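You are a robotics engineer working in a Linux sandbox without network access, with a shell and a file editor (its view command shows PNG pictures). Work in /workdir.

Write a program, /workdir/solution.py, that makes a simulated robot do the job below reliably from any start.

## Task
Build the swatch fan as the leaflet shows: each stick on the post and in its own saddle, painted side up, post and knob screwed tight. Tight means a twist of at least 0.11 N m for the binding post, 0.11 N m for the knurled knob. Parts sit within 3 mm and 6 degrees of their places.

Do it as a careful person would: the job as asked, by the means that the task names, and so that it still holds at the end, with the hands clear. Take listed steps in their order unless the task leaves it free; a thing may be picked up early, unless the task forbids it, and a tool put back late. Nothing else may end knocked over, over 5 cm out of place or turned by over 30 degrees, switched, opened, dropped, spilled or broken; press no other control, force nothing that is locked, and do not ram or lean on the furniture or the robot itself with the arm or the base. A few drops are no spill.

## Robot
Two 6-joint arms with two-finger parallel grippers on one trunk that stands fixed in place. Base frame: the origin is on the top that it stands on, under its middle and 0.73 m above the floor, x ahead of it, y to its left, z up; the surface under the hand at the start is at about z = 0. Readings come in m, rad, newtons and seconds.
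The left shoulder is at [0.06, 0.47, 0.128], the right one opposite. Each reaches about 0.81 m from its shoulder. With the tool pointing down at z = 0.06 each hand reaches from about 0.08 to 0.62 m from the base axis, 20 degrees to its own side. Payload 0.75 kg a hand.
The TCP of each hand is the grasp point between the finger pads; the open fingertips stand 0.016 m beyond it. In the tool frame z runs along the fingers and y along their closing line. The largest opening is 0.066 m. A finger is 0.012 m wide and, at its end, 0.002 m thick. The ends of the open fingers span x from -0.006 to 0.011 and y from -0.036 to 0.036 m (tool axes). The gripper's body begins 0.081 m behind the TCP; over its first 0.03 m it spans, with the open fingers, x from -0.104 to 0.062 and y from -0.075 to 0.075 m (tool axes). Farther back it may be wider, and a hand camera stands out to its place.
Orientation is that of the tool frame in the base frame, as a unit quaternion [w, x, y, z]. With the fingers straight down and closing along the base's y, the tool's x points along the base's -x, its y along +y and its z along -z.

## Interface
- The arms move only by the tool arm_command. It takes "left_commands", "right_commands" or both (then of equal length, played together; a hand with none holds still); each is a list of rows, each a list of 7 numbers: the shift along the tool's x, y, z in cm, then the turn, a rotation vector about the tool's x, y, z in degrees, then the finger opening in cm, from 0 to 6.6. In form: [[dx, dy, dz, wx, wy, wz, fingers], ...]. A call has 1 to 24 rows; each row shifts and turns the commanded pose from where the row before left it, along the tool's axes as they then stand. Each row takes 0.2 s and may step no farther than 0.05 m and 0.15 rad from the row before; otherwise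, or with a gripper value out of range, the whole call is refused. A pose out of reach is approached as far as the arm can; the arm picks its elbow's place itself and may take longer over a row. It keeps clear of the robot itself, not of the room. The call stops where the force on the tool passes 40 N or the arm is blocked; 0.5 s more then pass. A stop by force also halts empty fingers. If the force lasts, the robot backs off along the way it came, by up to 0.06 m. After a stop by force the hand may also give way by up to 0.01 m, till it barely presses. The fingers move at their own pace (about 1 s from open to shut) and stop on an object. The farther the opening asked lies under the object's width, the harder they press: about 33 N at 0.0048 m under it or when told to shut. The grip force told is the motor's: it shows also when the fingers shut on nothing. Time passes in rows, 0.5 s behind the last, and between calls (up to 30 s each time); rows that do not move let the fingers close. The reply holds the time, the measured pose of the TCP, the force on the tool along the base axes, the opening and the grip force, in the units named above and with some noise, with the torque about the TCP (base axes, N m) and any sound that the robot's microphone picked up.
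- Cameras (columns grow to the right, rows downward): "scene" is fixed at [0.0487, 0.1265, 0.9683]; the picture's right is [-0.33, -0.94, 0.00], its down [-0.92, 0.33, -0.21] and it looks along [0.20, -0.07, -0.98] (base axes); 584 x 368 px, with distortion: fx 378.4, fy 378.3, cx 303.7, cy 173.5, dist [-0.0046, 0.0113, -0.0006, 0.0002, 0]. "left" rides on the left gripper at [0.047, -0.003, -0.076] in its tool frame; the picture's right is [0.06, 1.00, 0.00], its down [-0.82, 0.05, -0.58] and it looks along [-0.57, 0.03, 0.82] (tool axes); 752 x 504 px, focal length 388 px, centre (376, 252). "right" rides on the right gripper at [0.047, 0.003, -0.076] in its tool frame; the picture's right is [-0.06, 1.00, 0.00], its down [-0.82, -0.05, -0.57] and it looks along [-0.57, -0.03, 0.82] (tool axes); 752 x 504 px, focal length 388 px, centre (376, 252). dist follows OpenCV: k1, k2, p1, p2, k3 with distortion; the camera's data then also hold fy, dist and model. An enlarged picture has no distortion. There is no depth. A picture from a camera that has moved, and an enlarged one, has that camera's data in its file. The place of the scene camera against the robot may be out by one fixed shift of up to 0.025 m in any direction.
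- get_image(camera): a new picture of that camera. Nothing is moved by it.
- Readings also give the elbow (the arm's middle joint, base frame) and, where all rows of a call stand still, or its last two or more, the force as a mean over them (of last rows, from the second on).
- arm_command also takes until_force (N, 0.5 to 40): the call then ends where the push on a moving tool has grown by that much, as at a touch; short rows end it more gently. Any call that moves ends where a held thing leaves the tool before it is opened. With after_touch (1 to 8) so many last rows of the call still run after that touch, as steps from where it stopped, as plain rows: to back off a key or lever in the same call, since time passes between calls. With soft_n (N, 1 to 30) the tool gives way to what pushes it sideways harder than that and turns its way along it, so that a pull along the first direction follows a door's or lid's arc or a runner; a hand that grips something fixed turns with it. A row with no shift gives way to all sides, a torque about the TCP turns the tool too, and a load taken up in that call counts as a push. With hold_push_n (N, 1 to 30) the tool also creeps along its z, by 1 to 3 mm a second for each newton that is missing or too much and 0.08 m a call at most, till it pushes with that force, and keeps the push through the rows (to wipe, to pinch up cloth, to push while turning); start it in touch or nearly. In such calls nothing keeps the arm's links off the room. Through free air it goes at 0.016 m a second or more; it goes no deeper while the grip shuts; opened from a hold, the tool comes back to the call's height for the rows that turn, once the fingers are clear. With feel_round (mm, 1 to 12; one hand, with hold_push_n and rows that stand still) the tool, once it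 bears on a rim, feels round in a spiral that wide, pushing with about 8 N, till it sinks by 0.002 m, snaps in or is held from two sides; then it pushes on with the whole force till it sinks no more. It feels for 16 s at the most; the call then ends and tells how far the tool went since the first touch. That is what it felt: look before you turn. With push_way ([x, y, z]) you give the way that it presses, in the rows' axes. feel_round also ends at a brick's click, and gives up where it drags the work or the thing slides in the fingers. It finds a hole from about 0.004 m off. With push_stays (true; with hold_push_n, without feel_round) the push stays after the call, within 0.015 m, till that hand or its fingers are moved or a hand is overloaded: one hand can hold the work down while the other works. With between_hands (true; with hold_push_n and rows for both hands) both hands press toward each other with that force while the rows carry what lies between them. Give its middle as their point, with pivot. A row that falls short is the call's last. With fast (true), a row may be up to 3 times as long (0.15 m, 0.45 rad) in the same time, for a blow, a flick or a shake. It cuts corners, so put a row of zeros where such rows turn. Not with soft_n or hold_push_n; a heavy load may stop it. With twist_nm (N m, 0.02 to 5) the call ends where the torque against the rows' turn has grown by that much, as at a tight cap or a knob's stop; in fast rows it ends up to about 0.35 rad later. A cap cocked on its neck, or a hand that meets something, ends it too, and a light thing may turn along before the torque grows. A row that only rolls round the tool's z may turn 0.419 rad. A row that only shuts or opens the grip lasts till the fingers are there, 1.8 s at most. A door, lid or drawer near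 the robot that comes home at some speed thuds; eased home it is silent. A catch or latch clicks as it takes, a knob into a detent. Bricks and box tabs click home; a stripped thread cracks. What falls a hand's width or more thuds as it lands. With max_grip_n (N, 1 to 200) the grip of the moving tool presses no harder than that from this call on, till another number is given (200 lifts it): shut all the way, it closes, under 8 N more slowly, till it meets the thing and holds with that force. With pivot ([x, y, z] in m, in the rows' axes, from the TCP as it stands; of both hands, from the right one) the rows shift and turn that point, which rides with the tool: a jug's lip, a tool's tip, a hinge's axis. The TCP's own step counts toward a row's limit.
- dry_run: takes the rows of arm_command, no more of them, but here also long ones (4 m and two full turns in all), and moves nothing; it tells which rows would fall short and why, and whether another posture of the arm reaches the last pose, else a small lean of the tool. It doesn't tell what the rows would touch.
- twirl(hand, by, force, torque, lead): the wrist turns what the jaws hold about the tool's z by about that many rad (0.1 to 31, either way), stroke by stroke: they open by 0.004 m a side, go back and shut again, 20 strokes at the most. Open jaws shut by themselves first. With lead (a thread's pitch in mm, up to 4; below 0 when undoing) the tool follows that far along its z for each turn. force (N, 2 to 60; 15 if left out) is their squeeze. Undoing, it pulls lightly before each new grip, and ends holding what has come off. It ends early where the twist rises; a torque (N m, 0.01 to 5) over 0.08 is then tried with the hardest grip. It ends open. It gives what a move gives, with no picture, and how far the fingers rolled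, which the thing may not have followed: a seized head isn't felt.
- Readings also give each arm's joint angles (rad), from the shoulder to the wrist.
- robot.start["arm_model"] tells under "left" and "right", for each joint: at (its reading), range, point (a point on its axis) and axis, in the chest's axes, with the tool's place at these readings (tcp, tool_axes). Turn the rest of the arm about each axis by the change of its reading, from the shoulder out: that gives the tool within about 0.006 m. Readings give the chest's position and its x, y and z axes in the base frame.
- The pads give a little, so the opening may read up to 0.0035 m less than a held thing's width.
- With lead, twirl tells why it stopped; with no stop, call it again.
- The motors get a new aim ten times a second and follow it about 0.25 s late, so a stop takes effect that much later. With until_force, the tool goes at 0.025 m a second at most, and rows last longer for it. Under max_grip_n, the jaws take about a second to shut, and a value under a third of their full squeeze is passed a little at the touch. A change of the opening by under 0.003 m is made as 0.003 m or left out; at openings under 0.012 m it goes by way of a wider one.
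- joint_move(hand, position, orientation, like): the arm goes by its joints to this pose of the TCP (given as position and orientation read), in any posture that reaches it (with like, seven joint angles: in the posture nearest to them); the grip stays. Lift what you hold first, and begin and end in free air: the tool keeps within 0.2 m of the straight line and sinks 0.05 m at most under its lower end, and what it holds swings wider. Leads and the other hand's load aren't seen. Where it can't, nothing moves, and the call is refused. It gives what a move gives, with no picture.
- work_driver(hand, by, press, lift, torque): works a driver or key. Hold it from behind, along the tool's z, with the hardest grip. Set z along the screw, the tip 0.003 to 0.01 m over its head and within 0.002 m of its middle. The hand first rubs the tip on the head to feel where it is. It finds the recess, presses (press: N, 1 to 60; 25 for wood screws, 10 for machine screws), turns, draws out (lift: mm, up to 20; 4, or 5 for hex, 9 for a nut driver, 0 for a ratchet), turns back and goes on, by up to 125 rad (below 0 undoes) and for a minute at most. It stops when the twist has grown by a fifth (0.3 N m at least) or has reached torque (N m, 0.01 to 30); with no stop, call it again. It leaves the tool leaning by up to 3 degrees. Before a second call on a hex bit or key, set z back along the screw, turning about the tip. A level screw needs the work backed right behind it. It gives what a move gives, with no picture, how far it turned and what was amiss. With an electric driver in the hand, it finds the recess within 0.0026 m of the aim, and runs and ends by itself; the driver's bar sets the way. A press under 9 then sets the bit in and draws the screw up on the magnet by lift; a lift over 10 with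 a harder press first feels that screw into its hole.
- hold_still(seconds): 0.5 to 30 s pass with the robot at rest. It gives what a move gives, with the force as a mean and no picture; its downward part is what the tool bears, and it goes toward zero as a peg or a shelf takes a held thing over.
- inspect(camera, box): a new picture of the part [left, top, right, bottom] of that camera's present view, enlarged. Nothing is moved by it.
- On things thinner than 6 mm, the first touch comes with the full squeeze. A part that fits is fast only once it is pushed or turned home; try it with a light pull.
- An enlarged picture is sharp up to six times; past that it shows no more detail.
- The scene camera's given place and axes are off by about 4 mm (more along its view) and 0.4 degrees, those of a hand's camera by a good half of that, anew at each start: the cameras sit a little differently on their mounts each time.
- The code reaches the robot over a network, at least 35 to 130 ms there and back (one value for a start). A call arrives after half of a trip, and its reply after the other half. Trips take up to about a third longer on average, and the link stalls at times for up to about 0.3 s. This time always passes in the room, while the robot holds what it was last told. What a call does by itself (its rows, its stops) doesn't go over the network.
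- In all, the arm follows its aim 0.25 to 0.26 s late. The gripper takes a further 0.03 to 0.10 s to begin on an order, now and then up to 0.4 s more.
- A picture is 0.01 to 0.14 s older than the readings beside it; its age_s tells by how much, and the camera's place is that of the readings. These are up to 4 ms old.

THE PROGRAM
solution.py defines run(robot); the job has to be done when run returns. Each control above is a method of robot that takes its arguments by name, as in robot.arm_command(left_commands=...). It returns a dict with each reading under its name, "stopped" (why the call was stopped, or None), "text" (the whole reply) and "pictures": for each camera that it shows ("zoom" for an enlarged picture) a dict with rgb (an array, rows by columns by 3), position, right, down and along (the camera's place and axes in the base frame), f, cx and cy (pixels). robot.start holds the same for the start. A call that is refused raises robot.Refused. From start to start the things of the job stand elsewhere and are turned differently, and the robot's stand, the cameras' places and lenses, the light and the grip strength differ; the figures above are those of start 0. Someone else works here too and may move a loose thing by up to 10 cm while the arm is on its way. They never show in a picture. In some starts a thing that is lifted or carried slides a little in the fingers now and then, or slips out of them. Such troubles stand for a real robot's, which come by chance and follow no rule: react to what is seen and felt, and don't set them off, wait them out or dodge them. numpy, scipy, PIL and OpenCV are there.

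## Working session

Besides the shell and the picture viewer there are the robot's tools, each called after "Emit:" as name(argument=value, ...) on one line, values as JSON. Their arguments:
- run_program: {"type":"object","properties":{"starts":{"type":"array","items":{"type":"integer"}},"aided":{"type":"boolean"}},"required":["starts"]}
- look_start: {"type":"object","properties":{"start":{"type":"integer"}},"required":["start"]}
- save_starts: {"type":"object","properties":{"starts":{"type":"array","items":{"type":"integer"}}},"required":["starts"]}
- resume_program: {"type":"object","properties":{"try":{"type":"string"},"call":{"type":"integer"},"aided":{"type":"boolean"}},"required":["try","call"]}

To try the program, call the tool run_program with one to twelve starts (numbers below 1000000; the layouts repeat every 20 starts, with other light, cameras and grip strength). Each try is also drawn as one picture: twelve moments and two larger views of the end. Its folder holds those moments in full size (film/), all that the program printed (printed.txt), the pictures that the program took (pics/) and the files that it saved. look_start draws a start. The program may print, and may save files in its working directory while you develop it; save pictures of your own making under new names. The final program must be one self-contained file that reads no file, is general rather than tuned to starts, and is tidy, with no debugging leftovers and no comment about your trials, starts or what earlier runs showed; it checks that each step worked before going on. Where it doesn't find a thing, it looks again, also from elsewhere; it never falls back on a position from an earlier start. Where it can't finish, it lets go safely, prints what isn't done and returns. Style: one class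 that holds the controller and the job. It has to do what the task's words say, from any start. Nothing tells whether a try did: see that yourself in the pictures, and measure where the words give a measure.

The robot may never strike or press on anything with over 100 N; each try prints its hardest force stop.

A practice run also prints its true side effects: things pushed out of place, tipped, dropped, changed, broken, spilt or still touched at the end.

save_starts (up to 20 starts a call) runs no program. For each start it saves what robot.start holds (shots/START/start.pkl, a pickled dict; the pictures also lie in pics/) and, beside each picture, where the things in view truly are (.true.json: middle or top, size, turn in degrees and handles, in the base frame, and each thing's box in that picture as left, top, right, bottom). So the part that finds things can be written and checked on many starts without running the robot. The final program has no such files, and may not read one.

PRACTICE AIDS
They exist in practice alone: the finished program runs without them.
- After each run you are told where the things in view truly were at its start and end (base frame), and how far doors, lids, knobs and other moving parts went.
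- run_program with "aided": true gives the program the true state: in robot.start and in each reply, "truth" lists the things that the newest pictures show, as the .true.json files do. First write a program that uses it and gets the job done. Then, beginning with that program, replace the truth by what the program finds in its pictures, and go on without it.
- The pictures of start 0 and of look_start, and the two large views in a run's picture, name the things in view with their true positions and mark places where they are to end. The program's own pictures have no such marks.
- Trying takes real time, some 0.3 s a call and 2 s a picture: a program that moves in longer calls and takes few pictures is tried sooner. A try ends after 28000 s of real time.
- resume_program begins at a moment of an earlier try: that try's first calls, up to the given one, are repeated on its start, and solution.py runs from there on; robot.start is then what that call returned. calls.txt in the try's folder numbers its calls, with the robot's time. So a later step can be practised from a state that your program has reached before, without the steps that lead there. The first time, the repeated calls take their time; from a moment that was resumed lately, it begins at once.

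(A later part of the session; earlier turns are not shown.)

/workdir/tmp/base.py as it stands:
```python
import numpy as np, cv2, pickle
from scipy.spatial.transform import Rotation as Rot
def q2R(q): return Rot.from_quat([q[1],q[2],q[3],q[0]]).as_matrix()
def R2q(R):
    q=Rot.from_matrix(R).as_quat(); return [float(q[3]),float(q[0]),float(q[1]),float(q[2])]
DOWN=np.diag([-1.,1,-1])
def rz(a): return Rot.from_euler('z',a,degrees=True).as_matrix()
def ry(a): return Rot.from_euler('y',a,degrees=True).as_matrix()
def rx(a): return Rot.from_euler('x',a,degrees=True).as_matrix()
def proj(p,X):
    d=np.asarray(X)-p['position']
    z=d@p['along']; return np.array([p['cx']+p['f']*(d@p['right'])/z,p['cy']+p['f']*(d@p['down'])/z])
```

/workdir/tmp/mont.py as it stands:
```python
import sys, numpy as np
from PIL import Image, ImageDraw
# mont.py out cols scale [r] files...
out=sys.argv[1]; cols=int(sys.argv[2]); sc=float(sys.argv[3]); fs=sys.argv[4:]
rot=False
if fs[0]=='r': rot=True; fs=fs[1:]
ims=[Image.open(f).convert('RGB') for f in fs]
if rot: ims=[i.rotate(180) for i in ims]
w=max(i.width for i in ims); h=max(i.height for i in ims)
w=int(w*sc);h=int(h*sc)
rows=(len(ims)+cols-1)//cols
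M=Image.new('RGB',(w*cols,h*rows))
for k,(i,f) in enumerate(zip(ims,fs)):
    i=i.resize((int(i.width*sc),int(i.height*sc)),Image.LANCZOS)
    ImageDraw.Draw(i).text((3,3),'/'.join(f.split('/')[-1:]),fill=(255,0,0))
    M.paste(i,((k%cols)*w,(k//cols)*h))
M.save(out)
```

View /workdir/tmp/m.png

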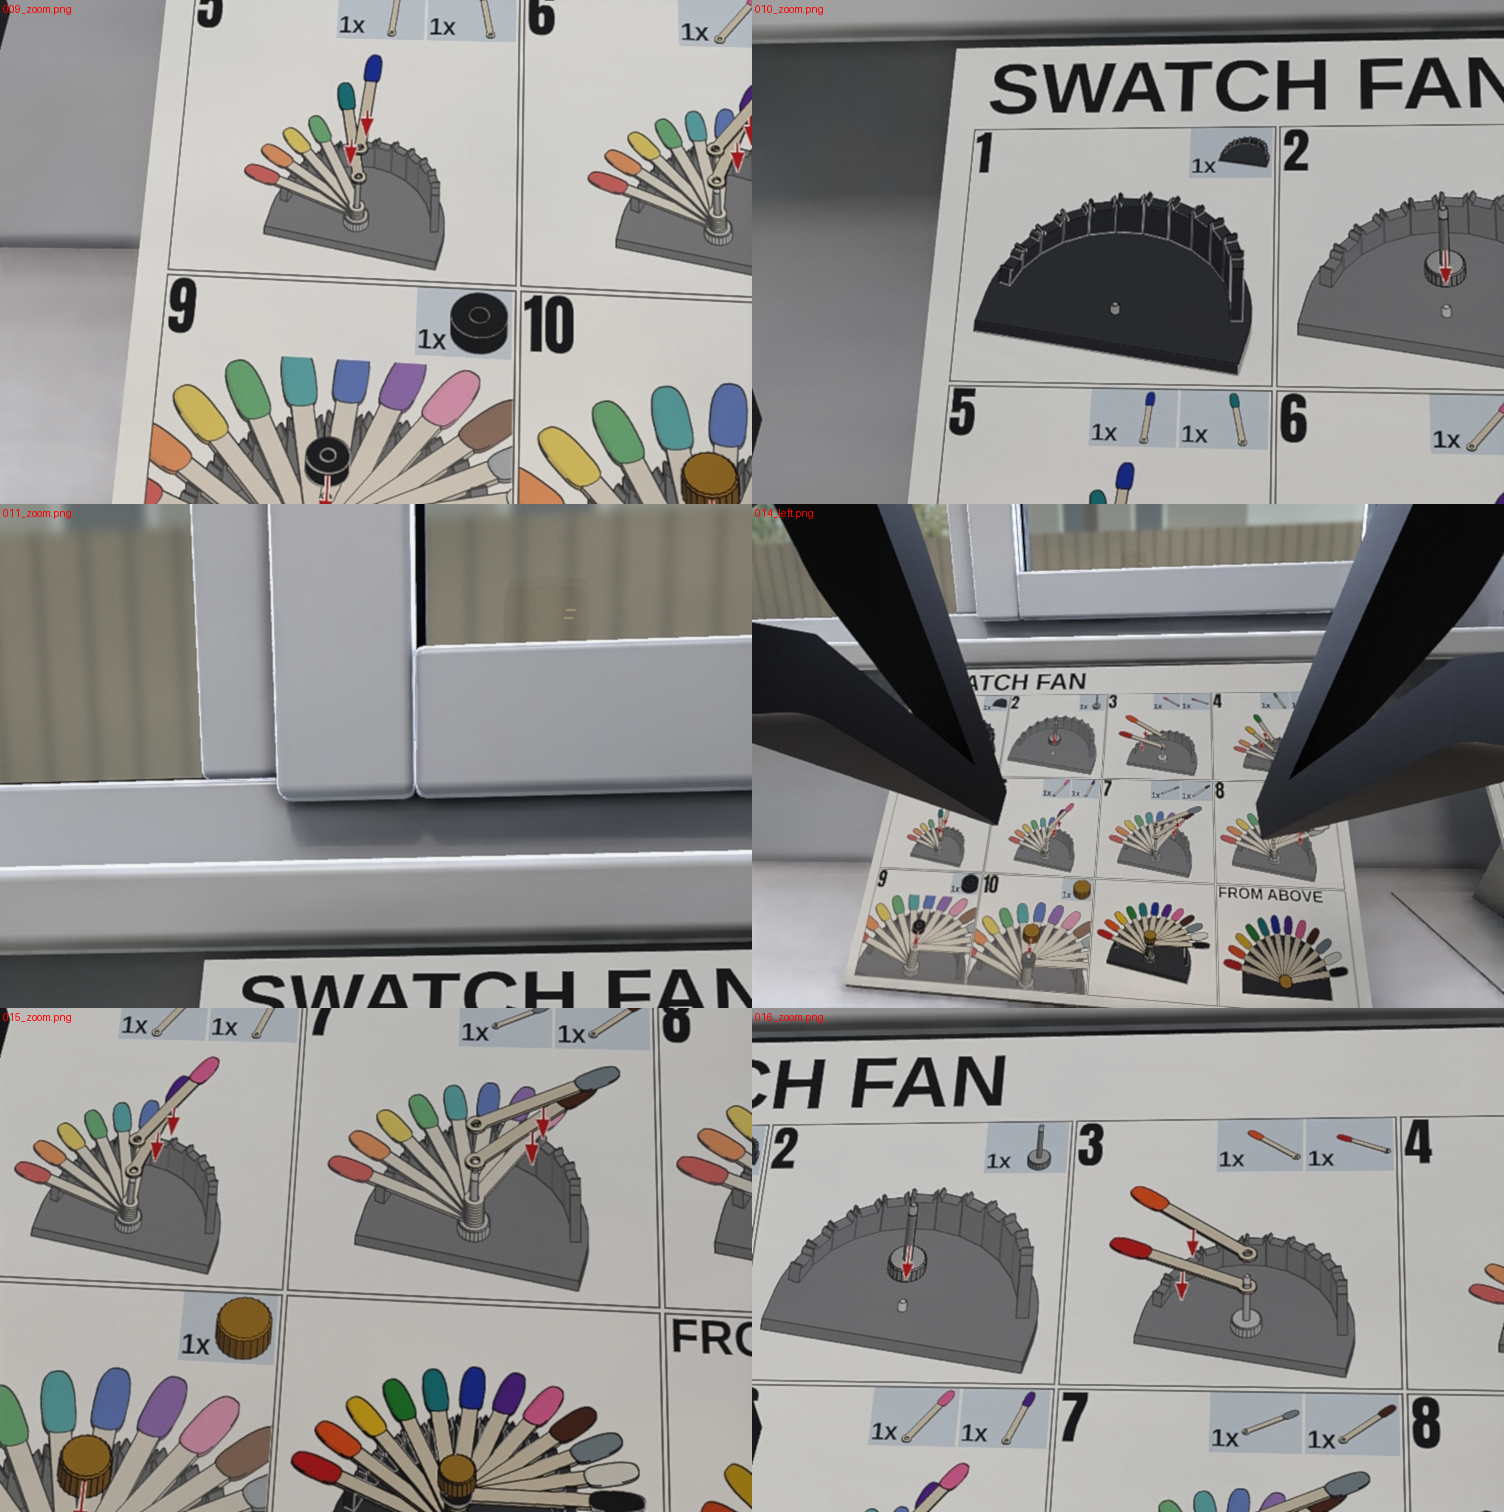

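View /workdir/tmp/m2.png

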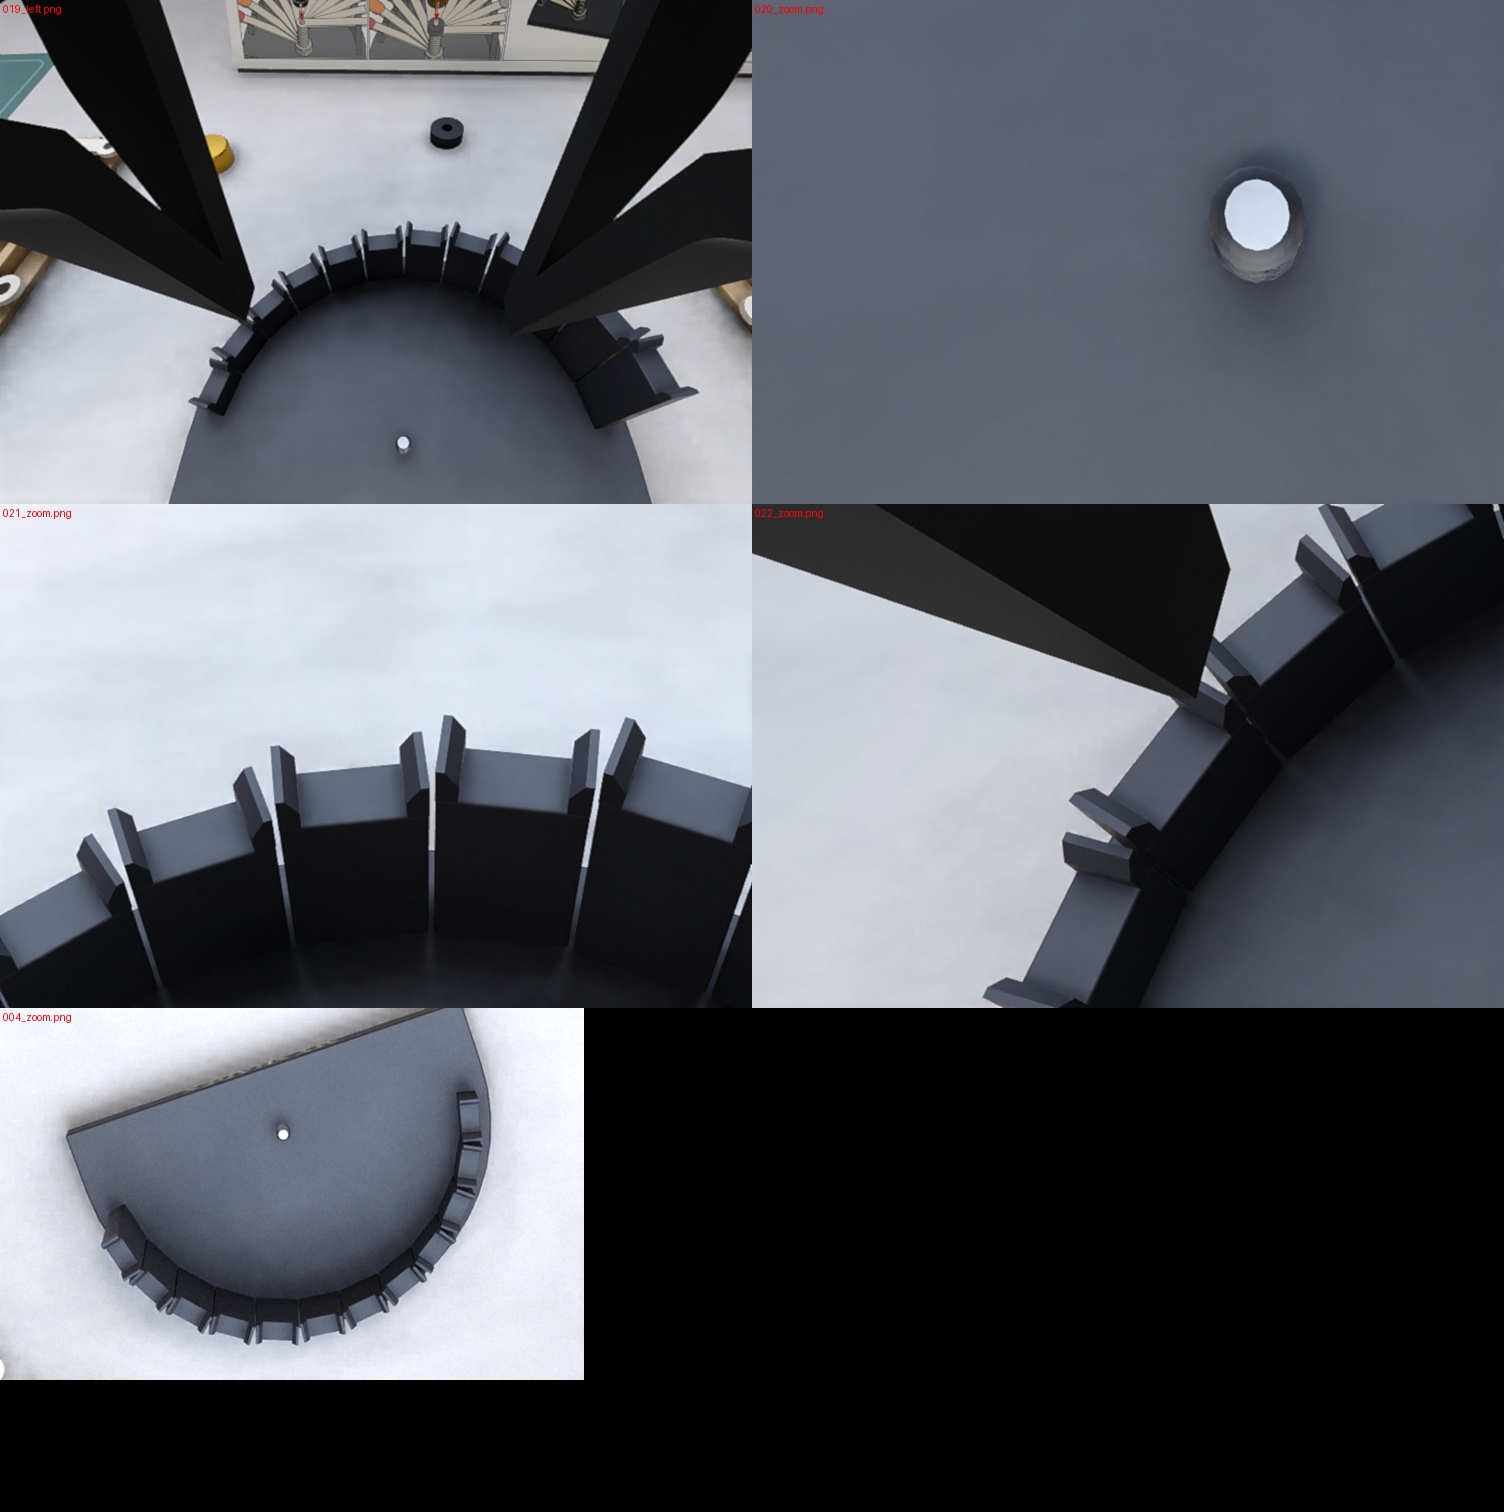

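```bash
cd /workdir; P=runs/004_start0/pics; python3 tmp/mont.py tmp/m.png 3 0.8 r $P/025*.png $P/026*.png $P/033*.png $P/034*.png $P/037*.png $P/042*.png $P/045*.png $P/044*.png $P/029*.png
```

```text
(no output)
```

View /workdir/tmp/m.png

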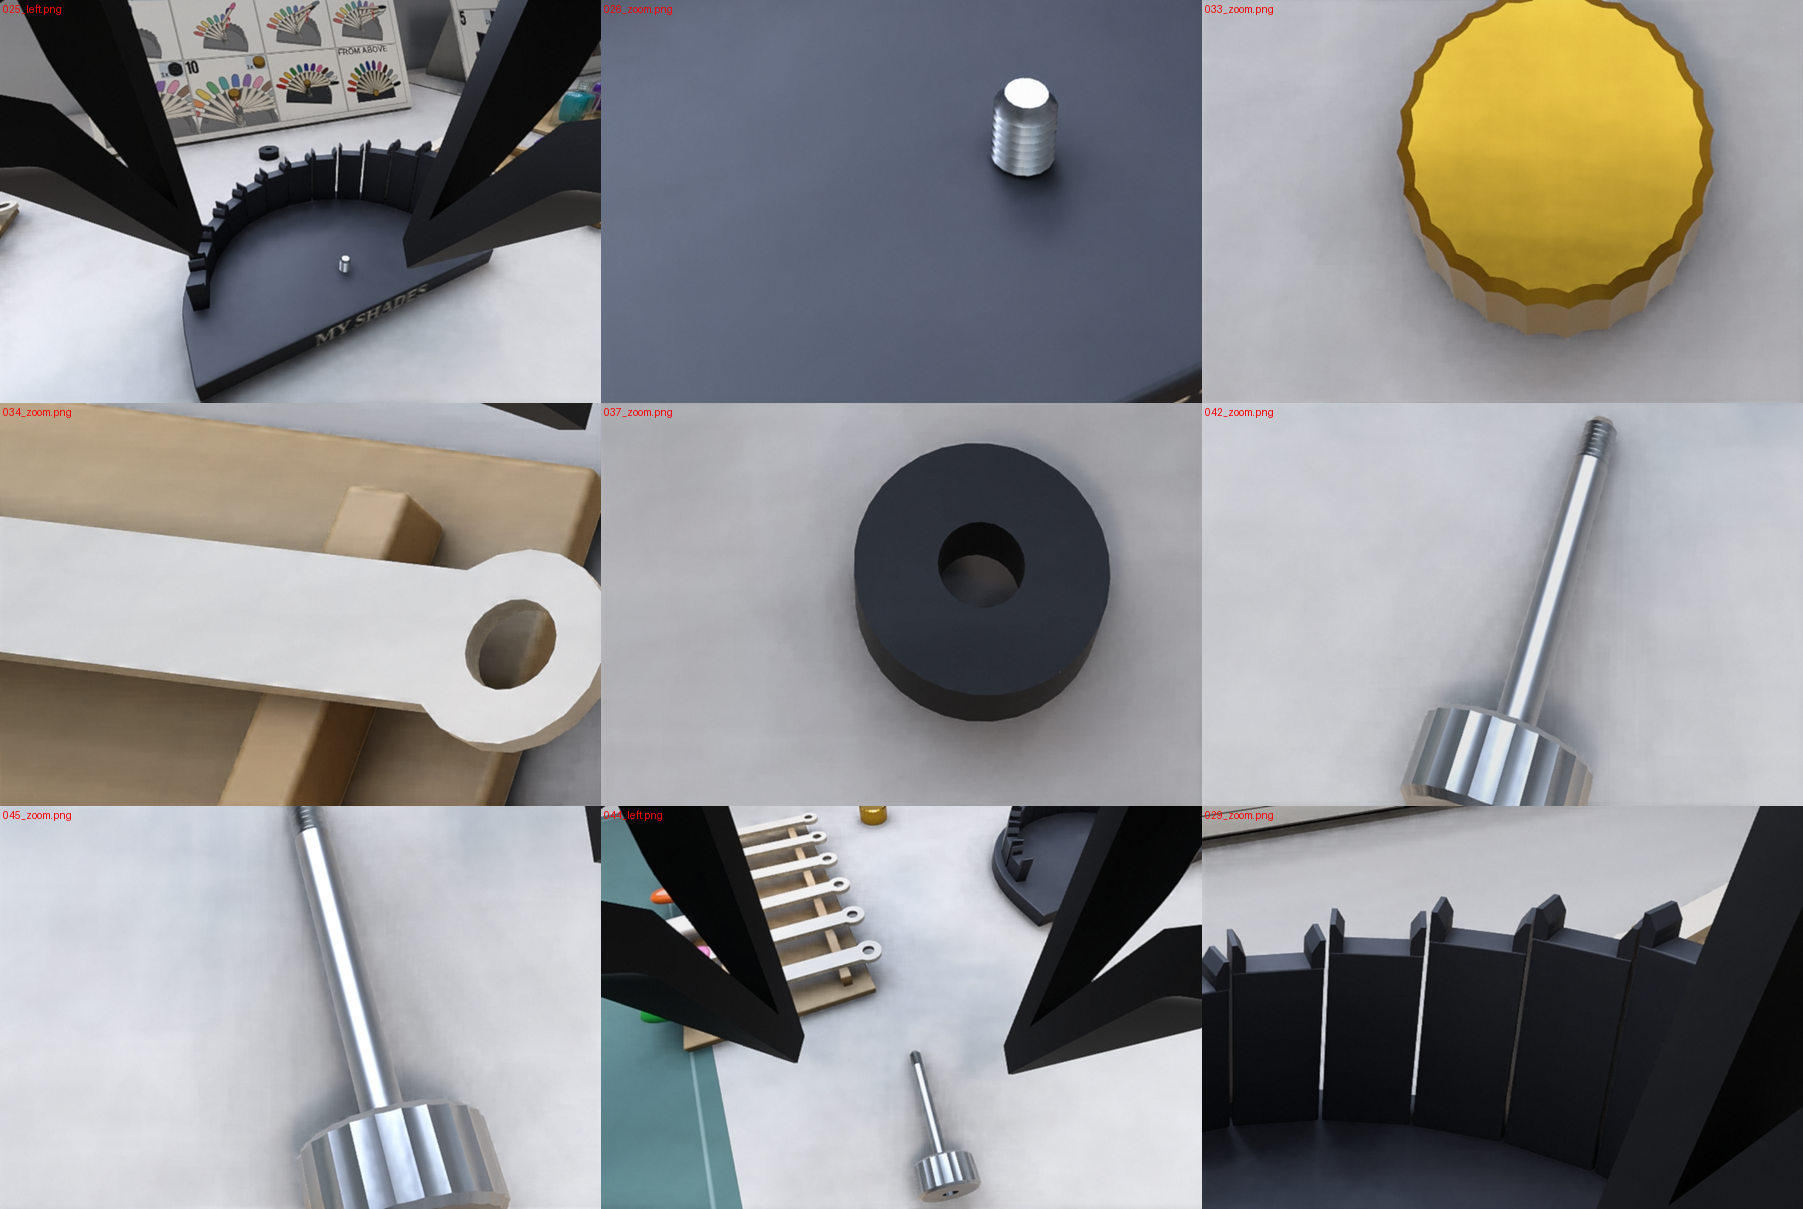

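```bash
cd /workdir; ls runs tmp; cat runs/004_start0/calls.txt | tr '\n' ';'; P=runs/004_start0/pics; for n in 004_zoom 019_left 020_zoom 021_zoom 025_left 026_zoom 029_zoom 033_zoom 034_zoom 037_zoom 042_zoom 044_left; do echo $n; cat $P/$n.json; echo; done
```

```text
runs:
002_start1
003_start0
004_start0

tmp:
base.py
m.png
m2.png
m3.png
mont.py
sheet.py
sheet0.png
sheet18.png
sheet9.png
1 1.9 s joint_move;2 3.2 s joint_move;3 3.3 s get_image;4 3.4 s inspect;5 3.5 s inspect;6 3.6 s inspect;7 5.7 s joint_move;8 5.8 s get_image;9 5.9 s inspect;10 6.0 s inspect;11 6.1 s inspect;12 8.4 s joint_move;13 8.4 s get_image;14 8.6 s inspect;15 8.7 s inspect;16 8.8 s inspect;17 10.9 s joint_move;18 11.0 s get_image;19 11.1 s inspect;20 11.2 s inspect;21 11.3 s inspect;22 11.4 s inspect;23 12.9 s joint_move;24 13.0 s get_image;25 13.1 s inspect;26 13.2 s inspect;27 13.3 s inspect;28 13.4 s inspect;29 15.0 s joint_move;30 15.1 s get_image;31 15.2 s inspect;32 15.3 s inspect;33 17.1 s joint_move;34 17.1 s get_image;35 17.2 s inspect;36 19.0 s joint_move;37 20.9 s joint_move;38 21.0 s get_image;39 21.1 s inspect;40 22.3 s joint_move;41 22.3 s get_image;42 22.4 s inspect;004_zoom
{"position": [0.0487, 0.1265, 0.9683], "right": [-0.3335, -0.9427, 0.0], "down": [-0.9211, 0.3259, -0.2129], "along": [0.2007, -0.071, -0.9771], "f": 2301.6, "cx": 338.9, "cy": 253.1, "age_s": 0.059}
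019_left
{"position": [0.2224, 0.0606, 0.1797], "right": [-0.06, 0.9977, 0.0303], "down": [0.824, 0.0323, 0.5657], "along": [0.5635, 0.059, -0.824], "f": 387.9, "cx": 376.0, "cy": 252.0, "age_s": 0.029}
020_zoom
{"position": [0.2222, 0.0609, 0.1797], "right": [-0.0601, 0.9977, 0.0301], "down": [0.824, 0.0324, 0.5656], "along": [0.5634, 0.0588, -0.8241], "f": 2299.7, "cx": 411.6, "cy": 1417.1, "age_s": 0.029}
021_zoom
{"position": [0.2221, 0.0611, 0.1797], "right": [-0.0601, 0.9977, 0.0299], "down": [0.824, 0.0326, 0.5656], "along": [0.5634, 0.0587, -0.8241], "f": 1458.3, "cx": 428.6, "cy": 173.0, "age_s": 0.039}
025_left
{"position": [0.1343, 0.1356, 0.1393], "right": [0.4422, 0.8968, -0.0071], "down": [0.4681, -0.2241, 0.8548], "along": [0.7651, -0.3813, -0.519], "f": 387.9, "cx": 376.0, "cy": 252.0, "age_s": 0.034}
026_zoom
{"position": [0.1343, 0.1357, 0.1393], "right": [0.4424, 0.8967, -0.0072], "down": [0.4681, -0.2241, 0.8547], "along": [0.7649, -0.3815, -0.519], "f": 2299.7, "cx": 553.9, "cy": 806.4, "age_s": 0.024}
029_zoom
{"position": [0.1343, 0.1357, 0.1392], "right": [0.4425, 0.8967, -0.0073], "down": [0.4681, -0.2241, 0.8548], "along": [0.7649, -0.3817, -0.519], "f": 1458.3, "cx": 770.8, "cy": 97.8, "age_s": 0.043}
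033_zoom
{"position": [0.3696, 0.1888, 0.1674], "right": [-0.0607, 0.998, 0.0158], "down": [0.8242, 0.0412, 0.5647], "along": [0.5629, 0.0473, -0.8251], "f": 2314.8, "cx": 411.8, "cy": 1033.8, "age_s": 0.039}
034_zoom
{"position": [0.3696, 0.1888, 0.1674], "right": [-0.0608, 0.998, 0.0157], "down": [0.8243, 0.0413, 0.5646], "along": [0.5628, 0.0472, -0.8252], "f": 2299.7, "cx": -750.6, "cy": 883.5, "age_s": 0.015}
037_zoom
{"position": [0.3825, 0.0399, 0.1647], "right": [-0.0575, 0.9982, 0.0199], "down": [0.8239, 0.0361, 0.5656], "along": [0.5638, 0.0489, -0.8244], "f": 2299.7, "cx": 506.4, "cy": 919.1, "age_s": 0.028}
042_zoom
{"position": [0.1035, 0.284, 0.172], "right": [-0.0608, 0.9981, 0.0132], "down": [0.8189, 0.0424, 0.5724], "along": [0.5707, 0.0456, -0.8199], "f": 1214.2, "cx": 397.9, "cy": 751.3, "age_s": 0.015}
044_left
{"position": [0.1072, 0.3075, 0.1546], "right": [0.4386, 0.8987, 0.0043], "down": [0.7361, -0.3619, 0.572], "along": [0.5156, -0.2477, -0.8203], "f": 387.9, "cx": 376.0, "cy": 252.0, "age_s": 0.016}
```

```bash
cd /workdir; cat tmp/base.py > solution.py; cat >> solution.py <<'E'
def run(robot):
    np.set_printoptions(precision=1,suppress=True,linewidth=200)
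    r=robot.joint_move(hand='right',position=[0.25,-0.4,0.35],orientation=R2q(DOWN))
    P0=np.array([0.27,0.065,0.14])
    def show(tag,r):
        R=q2R(r['left_orientation'])
        print(tag,r['time'],(np.array(r['left_position'])-P0)*1000,np.degrees(Rot.from_matrix(R@DOWN.T).as_rotvec()),r['left_ft_force'],r['left_joint angles'],r['stopped'])
    r=robot.joint_move(hand='left',position=list(P0),orientation=R2q(DOWN)); show('jm',r)
    for i in range(3): show('hold',robot.hold_still(seconds=1))
    show('hold',robot.hold_still(seconds=5))
    for i in range(3): show('zero',robot.arm_command(left_commands=[[0,0,0,0,0,0,6.6]]))
    for ax in range(3):
        for sg,n in ((1,8),(-1,12),(1,4)):
            for i in range(n):
                row=[0,0,0,0,0,0,6.6]; row[ax]=0.1*sg
                show(f'ax{ax} {sg}',robot.arm_command(left_commands=[row]))
    for ax in (3,5):
        for sg,n in ((1,4),(-1,6),(1,2)):
            for i in range(n):
                row=[0,0,0,0,0,0,6.6]; row[ax]=0.5*sg
                show(f'ax{ax} {sg}',robot.arm_command(left_commands=[row]))
    for ax in range(3):
        for sg in (1,-1):
            row=[0,0,0,0,0,0,6.6]; row[ax]=1*sg
            r=robot.arm_command(left_commands=[row]*3); show(f'big{ax} {sg}',r)
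            show('hold',robot.hold_still(seconds=1))
    print(r['text'], r.keys(), r['pictures'].keys())
    print(robot.dry_run(left_commands=[[0,0,0,0,0,170,6.6],[0,0,0,0,0,100,6.6]]))
E
```

```text
(no output)
```

Emit:
run_program(starts=[0])

```text
start 0: the program ran to its end; ended at 110 s after 118 calls; force stops 0; side effects: none; picture: runs/005_start0/film.png
truly, at the start (base frame, m): swatch stick middle [0.25, -0.166, 0.018], turned -74.0 degrees; swatch stick middle [0.35, 0.322, 0.018], turned 83.0 degrees; swatch stick middle [0.352, -0.139, 0.018], turned -74.0 degrees; swatch stick middle [0.245, 0.333, 0.018], turned 83.0 degrees; swatch stick middle [0.181, -0.184, 0.018], turned -76.0 degrees; swatch stick middle [0.384, 0.319, 0.018], turned 84.0 degrees; swatch stick middle [0.282, -0.157, 0.018], turned -76.0 degrees; swatch stick middle [0.279, 0.329, 0.018], turned 84.0 degrees; swatch stick middle [0.216, -0.175, 0.018], turned -75.0 degrees; swatch stick middle [0.417, 0.316, 0.018], turned 85.0 degrees; swatch stick middle [0.313, 0.326, 0.018], turned 85.0 degrees; swatch stick middle [0.317, -0.148, 0.018], turned -75.0 degrees; spacer collar middle [0.435, 0.037, 0.005], turned -106.0 degrees; binding post middle [0.14, 0.286, 0.009], turned 63.0 degrees; knurled knob middle [0.415, 0.192, 0.007], turned 21.0 degrees; fan stand middle [0.275, 0.065, 0.032], turned -90.0 degrees
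truly, at the end (base frame, m): swatch stick middle [0.25, -0.166, 0.018], turned -74.0 degrees; swatch stick middle [0.35, 0.322, 0.018], turned 83.0 degrees; swatch stick middle [0.352, -0.139, 0.018], turned -74.0 degrees; swatch stick middle [0.245, 0.333, 0.018], turned 83.0 degrees; swatch stick middle [0.181, -0.184, 0.018], turned -76.0 degrees; swatch stick middle [0.384, 0.319, 0.018], turned 84.0 degrees; swatch stick middle [0.282, -0.157, 0.018], turned -76.0 degrees; swatch stick middle [0.216, -0.175, 0.018], turned -75.0 degrees; swatch stick middle [0.417, 0.316, 0.018], turned 85.0 degrees; swatch stick middle [0.313, 0.326, 0.018], turned 85.0 degrees; swatch stick middle [0.317, -0.148, 0.018], turned -75.0 degrees; spacer collar middle [0.435, 0.037, 0.005], turned -106.0 degrees; binding post middle [0.14, 0.286, 0.009], turned 63.0 degrees; knurled knob middle [0.415, 0.192, 0.007], turned 21.0 degrees; fan stand middle [0.275, 0.065, 0.032], turned -90.0 degrees; stick rest middle [0.266, -0.159, 0.008], turned -75.0 degrees
4.3, -10.5, 0.6] [1.065, 0.297, 0.0, 1.511, 0.003, 1.368, 1.065] None
hold 101.9 [ -2.7  29.9 -12.9] [1.6 1.1 0. ] [5.6, -9.4, 0.6] [1.065, 0.295, 0.0, 1.515, 0.003, 1.367, 1.063] None
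big1 -1 103.1 [ 0.9  5.5 -8.6] [1.1 0.7 0.1] [-4.9, 10.2, -2.6] [1.084, 0.361, 0.0, 1.398, 0.003, 1.405, 1.084] None
hold 104.7 [ 0.7  4.6 -8.3] [1.1 0.7 0.1] [-3.4, 7.5, -1.5] [1.086, 0.363, 0.0, 1.395, 0.003, 1.405, 1.084] None
big2 1 105.9 [  1.8   1.5 -33.6] [0.5 0.5 0.1] [1.1, 0.6, 3.5] [1.086, 0.386, 0.0, 1.445, 0.003, 1.321, 1.086] None
hold 107.5 [  1.6   2.2 -35.2] [0.6 0.5 0.1] [1.0, -0.3, 3.2] [1.086, 0.387, 0.0, 1.45, 0.003, 1.318, 1.086] None
big2 -1 108.7 [  0.5   4.4 -18.6] [2.2 1.3 0.1] [-0.2, 0.3, -4.5] [1.086, 0.386, 0.0, 1.395, 0.003, 1.405, 1.086] None
hold 110.3 [  0.2   3.7 -17.6] [2.2 1.1 0.1] [-0.2, 0.0, -3.8] [1.089, 0.386, 0.0, 1.391, 0.0, 1.408, 1.087] None
time: 108.7
left_position: [0.2705, 0.0694, 0.1214]
left_orientation: [-0.011, -0.001, 1.0, 0.019]
left_ft_force: [-0.2, 0.3, -4.5]
left_ft_torque: [-0.11, -0.05, -0.1]
left_opening: 0.0661
left_finger_force: 0.1
left_joint angles: [1.086, 0.386, 0.0, 1.395, 0.003, 1.405, 1.086]
left_elbow: [0.1381, 0.3211, 0.383]
right_position: [0.2505, -0.3995, 0.3469]
right_orientation: [-0.006, 0.001, 1.0, -0.003]
right_ft_force: [0.7, -0.1, 0.6]
right_ft_torque: [0.01, -0.02, 0.0]
right_opening: 0.0661
right_finger_force: 0.0
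right_joint angles: [0.354, -0.422, 0.0, 1.58, -0.002, 2.0, 0.356]
right_elbow: [-0.0042, -0.4939, 0.426]
left joints allow a turn about the tool's z of: [4.014, -1.92]
chest position: [-0.0001, 0.0002, 0.128]
chest axes: [[1.0, 0.0, 0.0], [0.0, 1.0, 0.0], [0.0, 0.0, 1.0]] dict_keys(['stopped', 'text', 'time', 'left_position', 'left_orientation', 'left_ft_force', 'left_ft_torque', 'left_opening', 'left_finger_force', 'left_joint angles', 'left_elbow', 'right_position', 'right_orientation', 'right_ft_force', 'right_ft_torque', 'right_opening', 'right_finger_force', 'right_joint angles', 'right_elbow', "left joints allow a turn about the tool's z of", 'chest position', 'chest axes', 'pictures']) dict_keys([])
{'stopped': None, 'text': 'left hand would fall short: row 2 (row 2: joint 6 at its end (1 is at the shoulder); short by 0.001 m and 0.559 rad; another posture of the arm reaches the last pose)', 'left hand would fall short': 'row 2 (row 2: joint 6 at its end (1 is at the shoulder); short by 0.001 m and 0.559 rad; another posture of the arm reaches the last pose)', 'pictures': {}}
```

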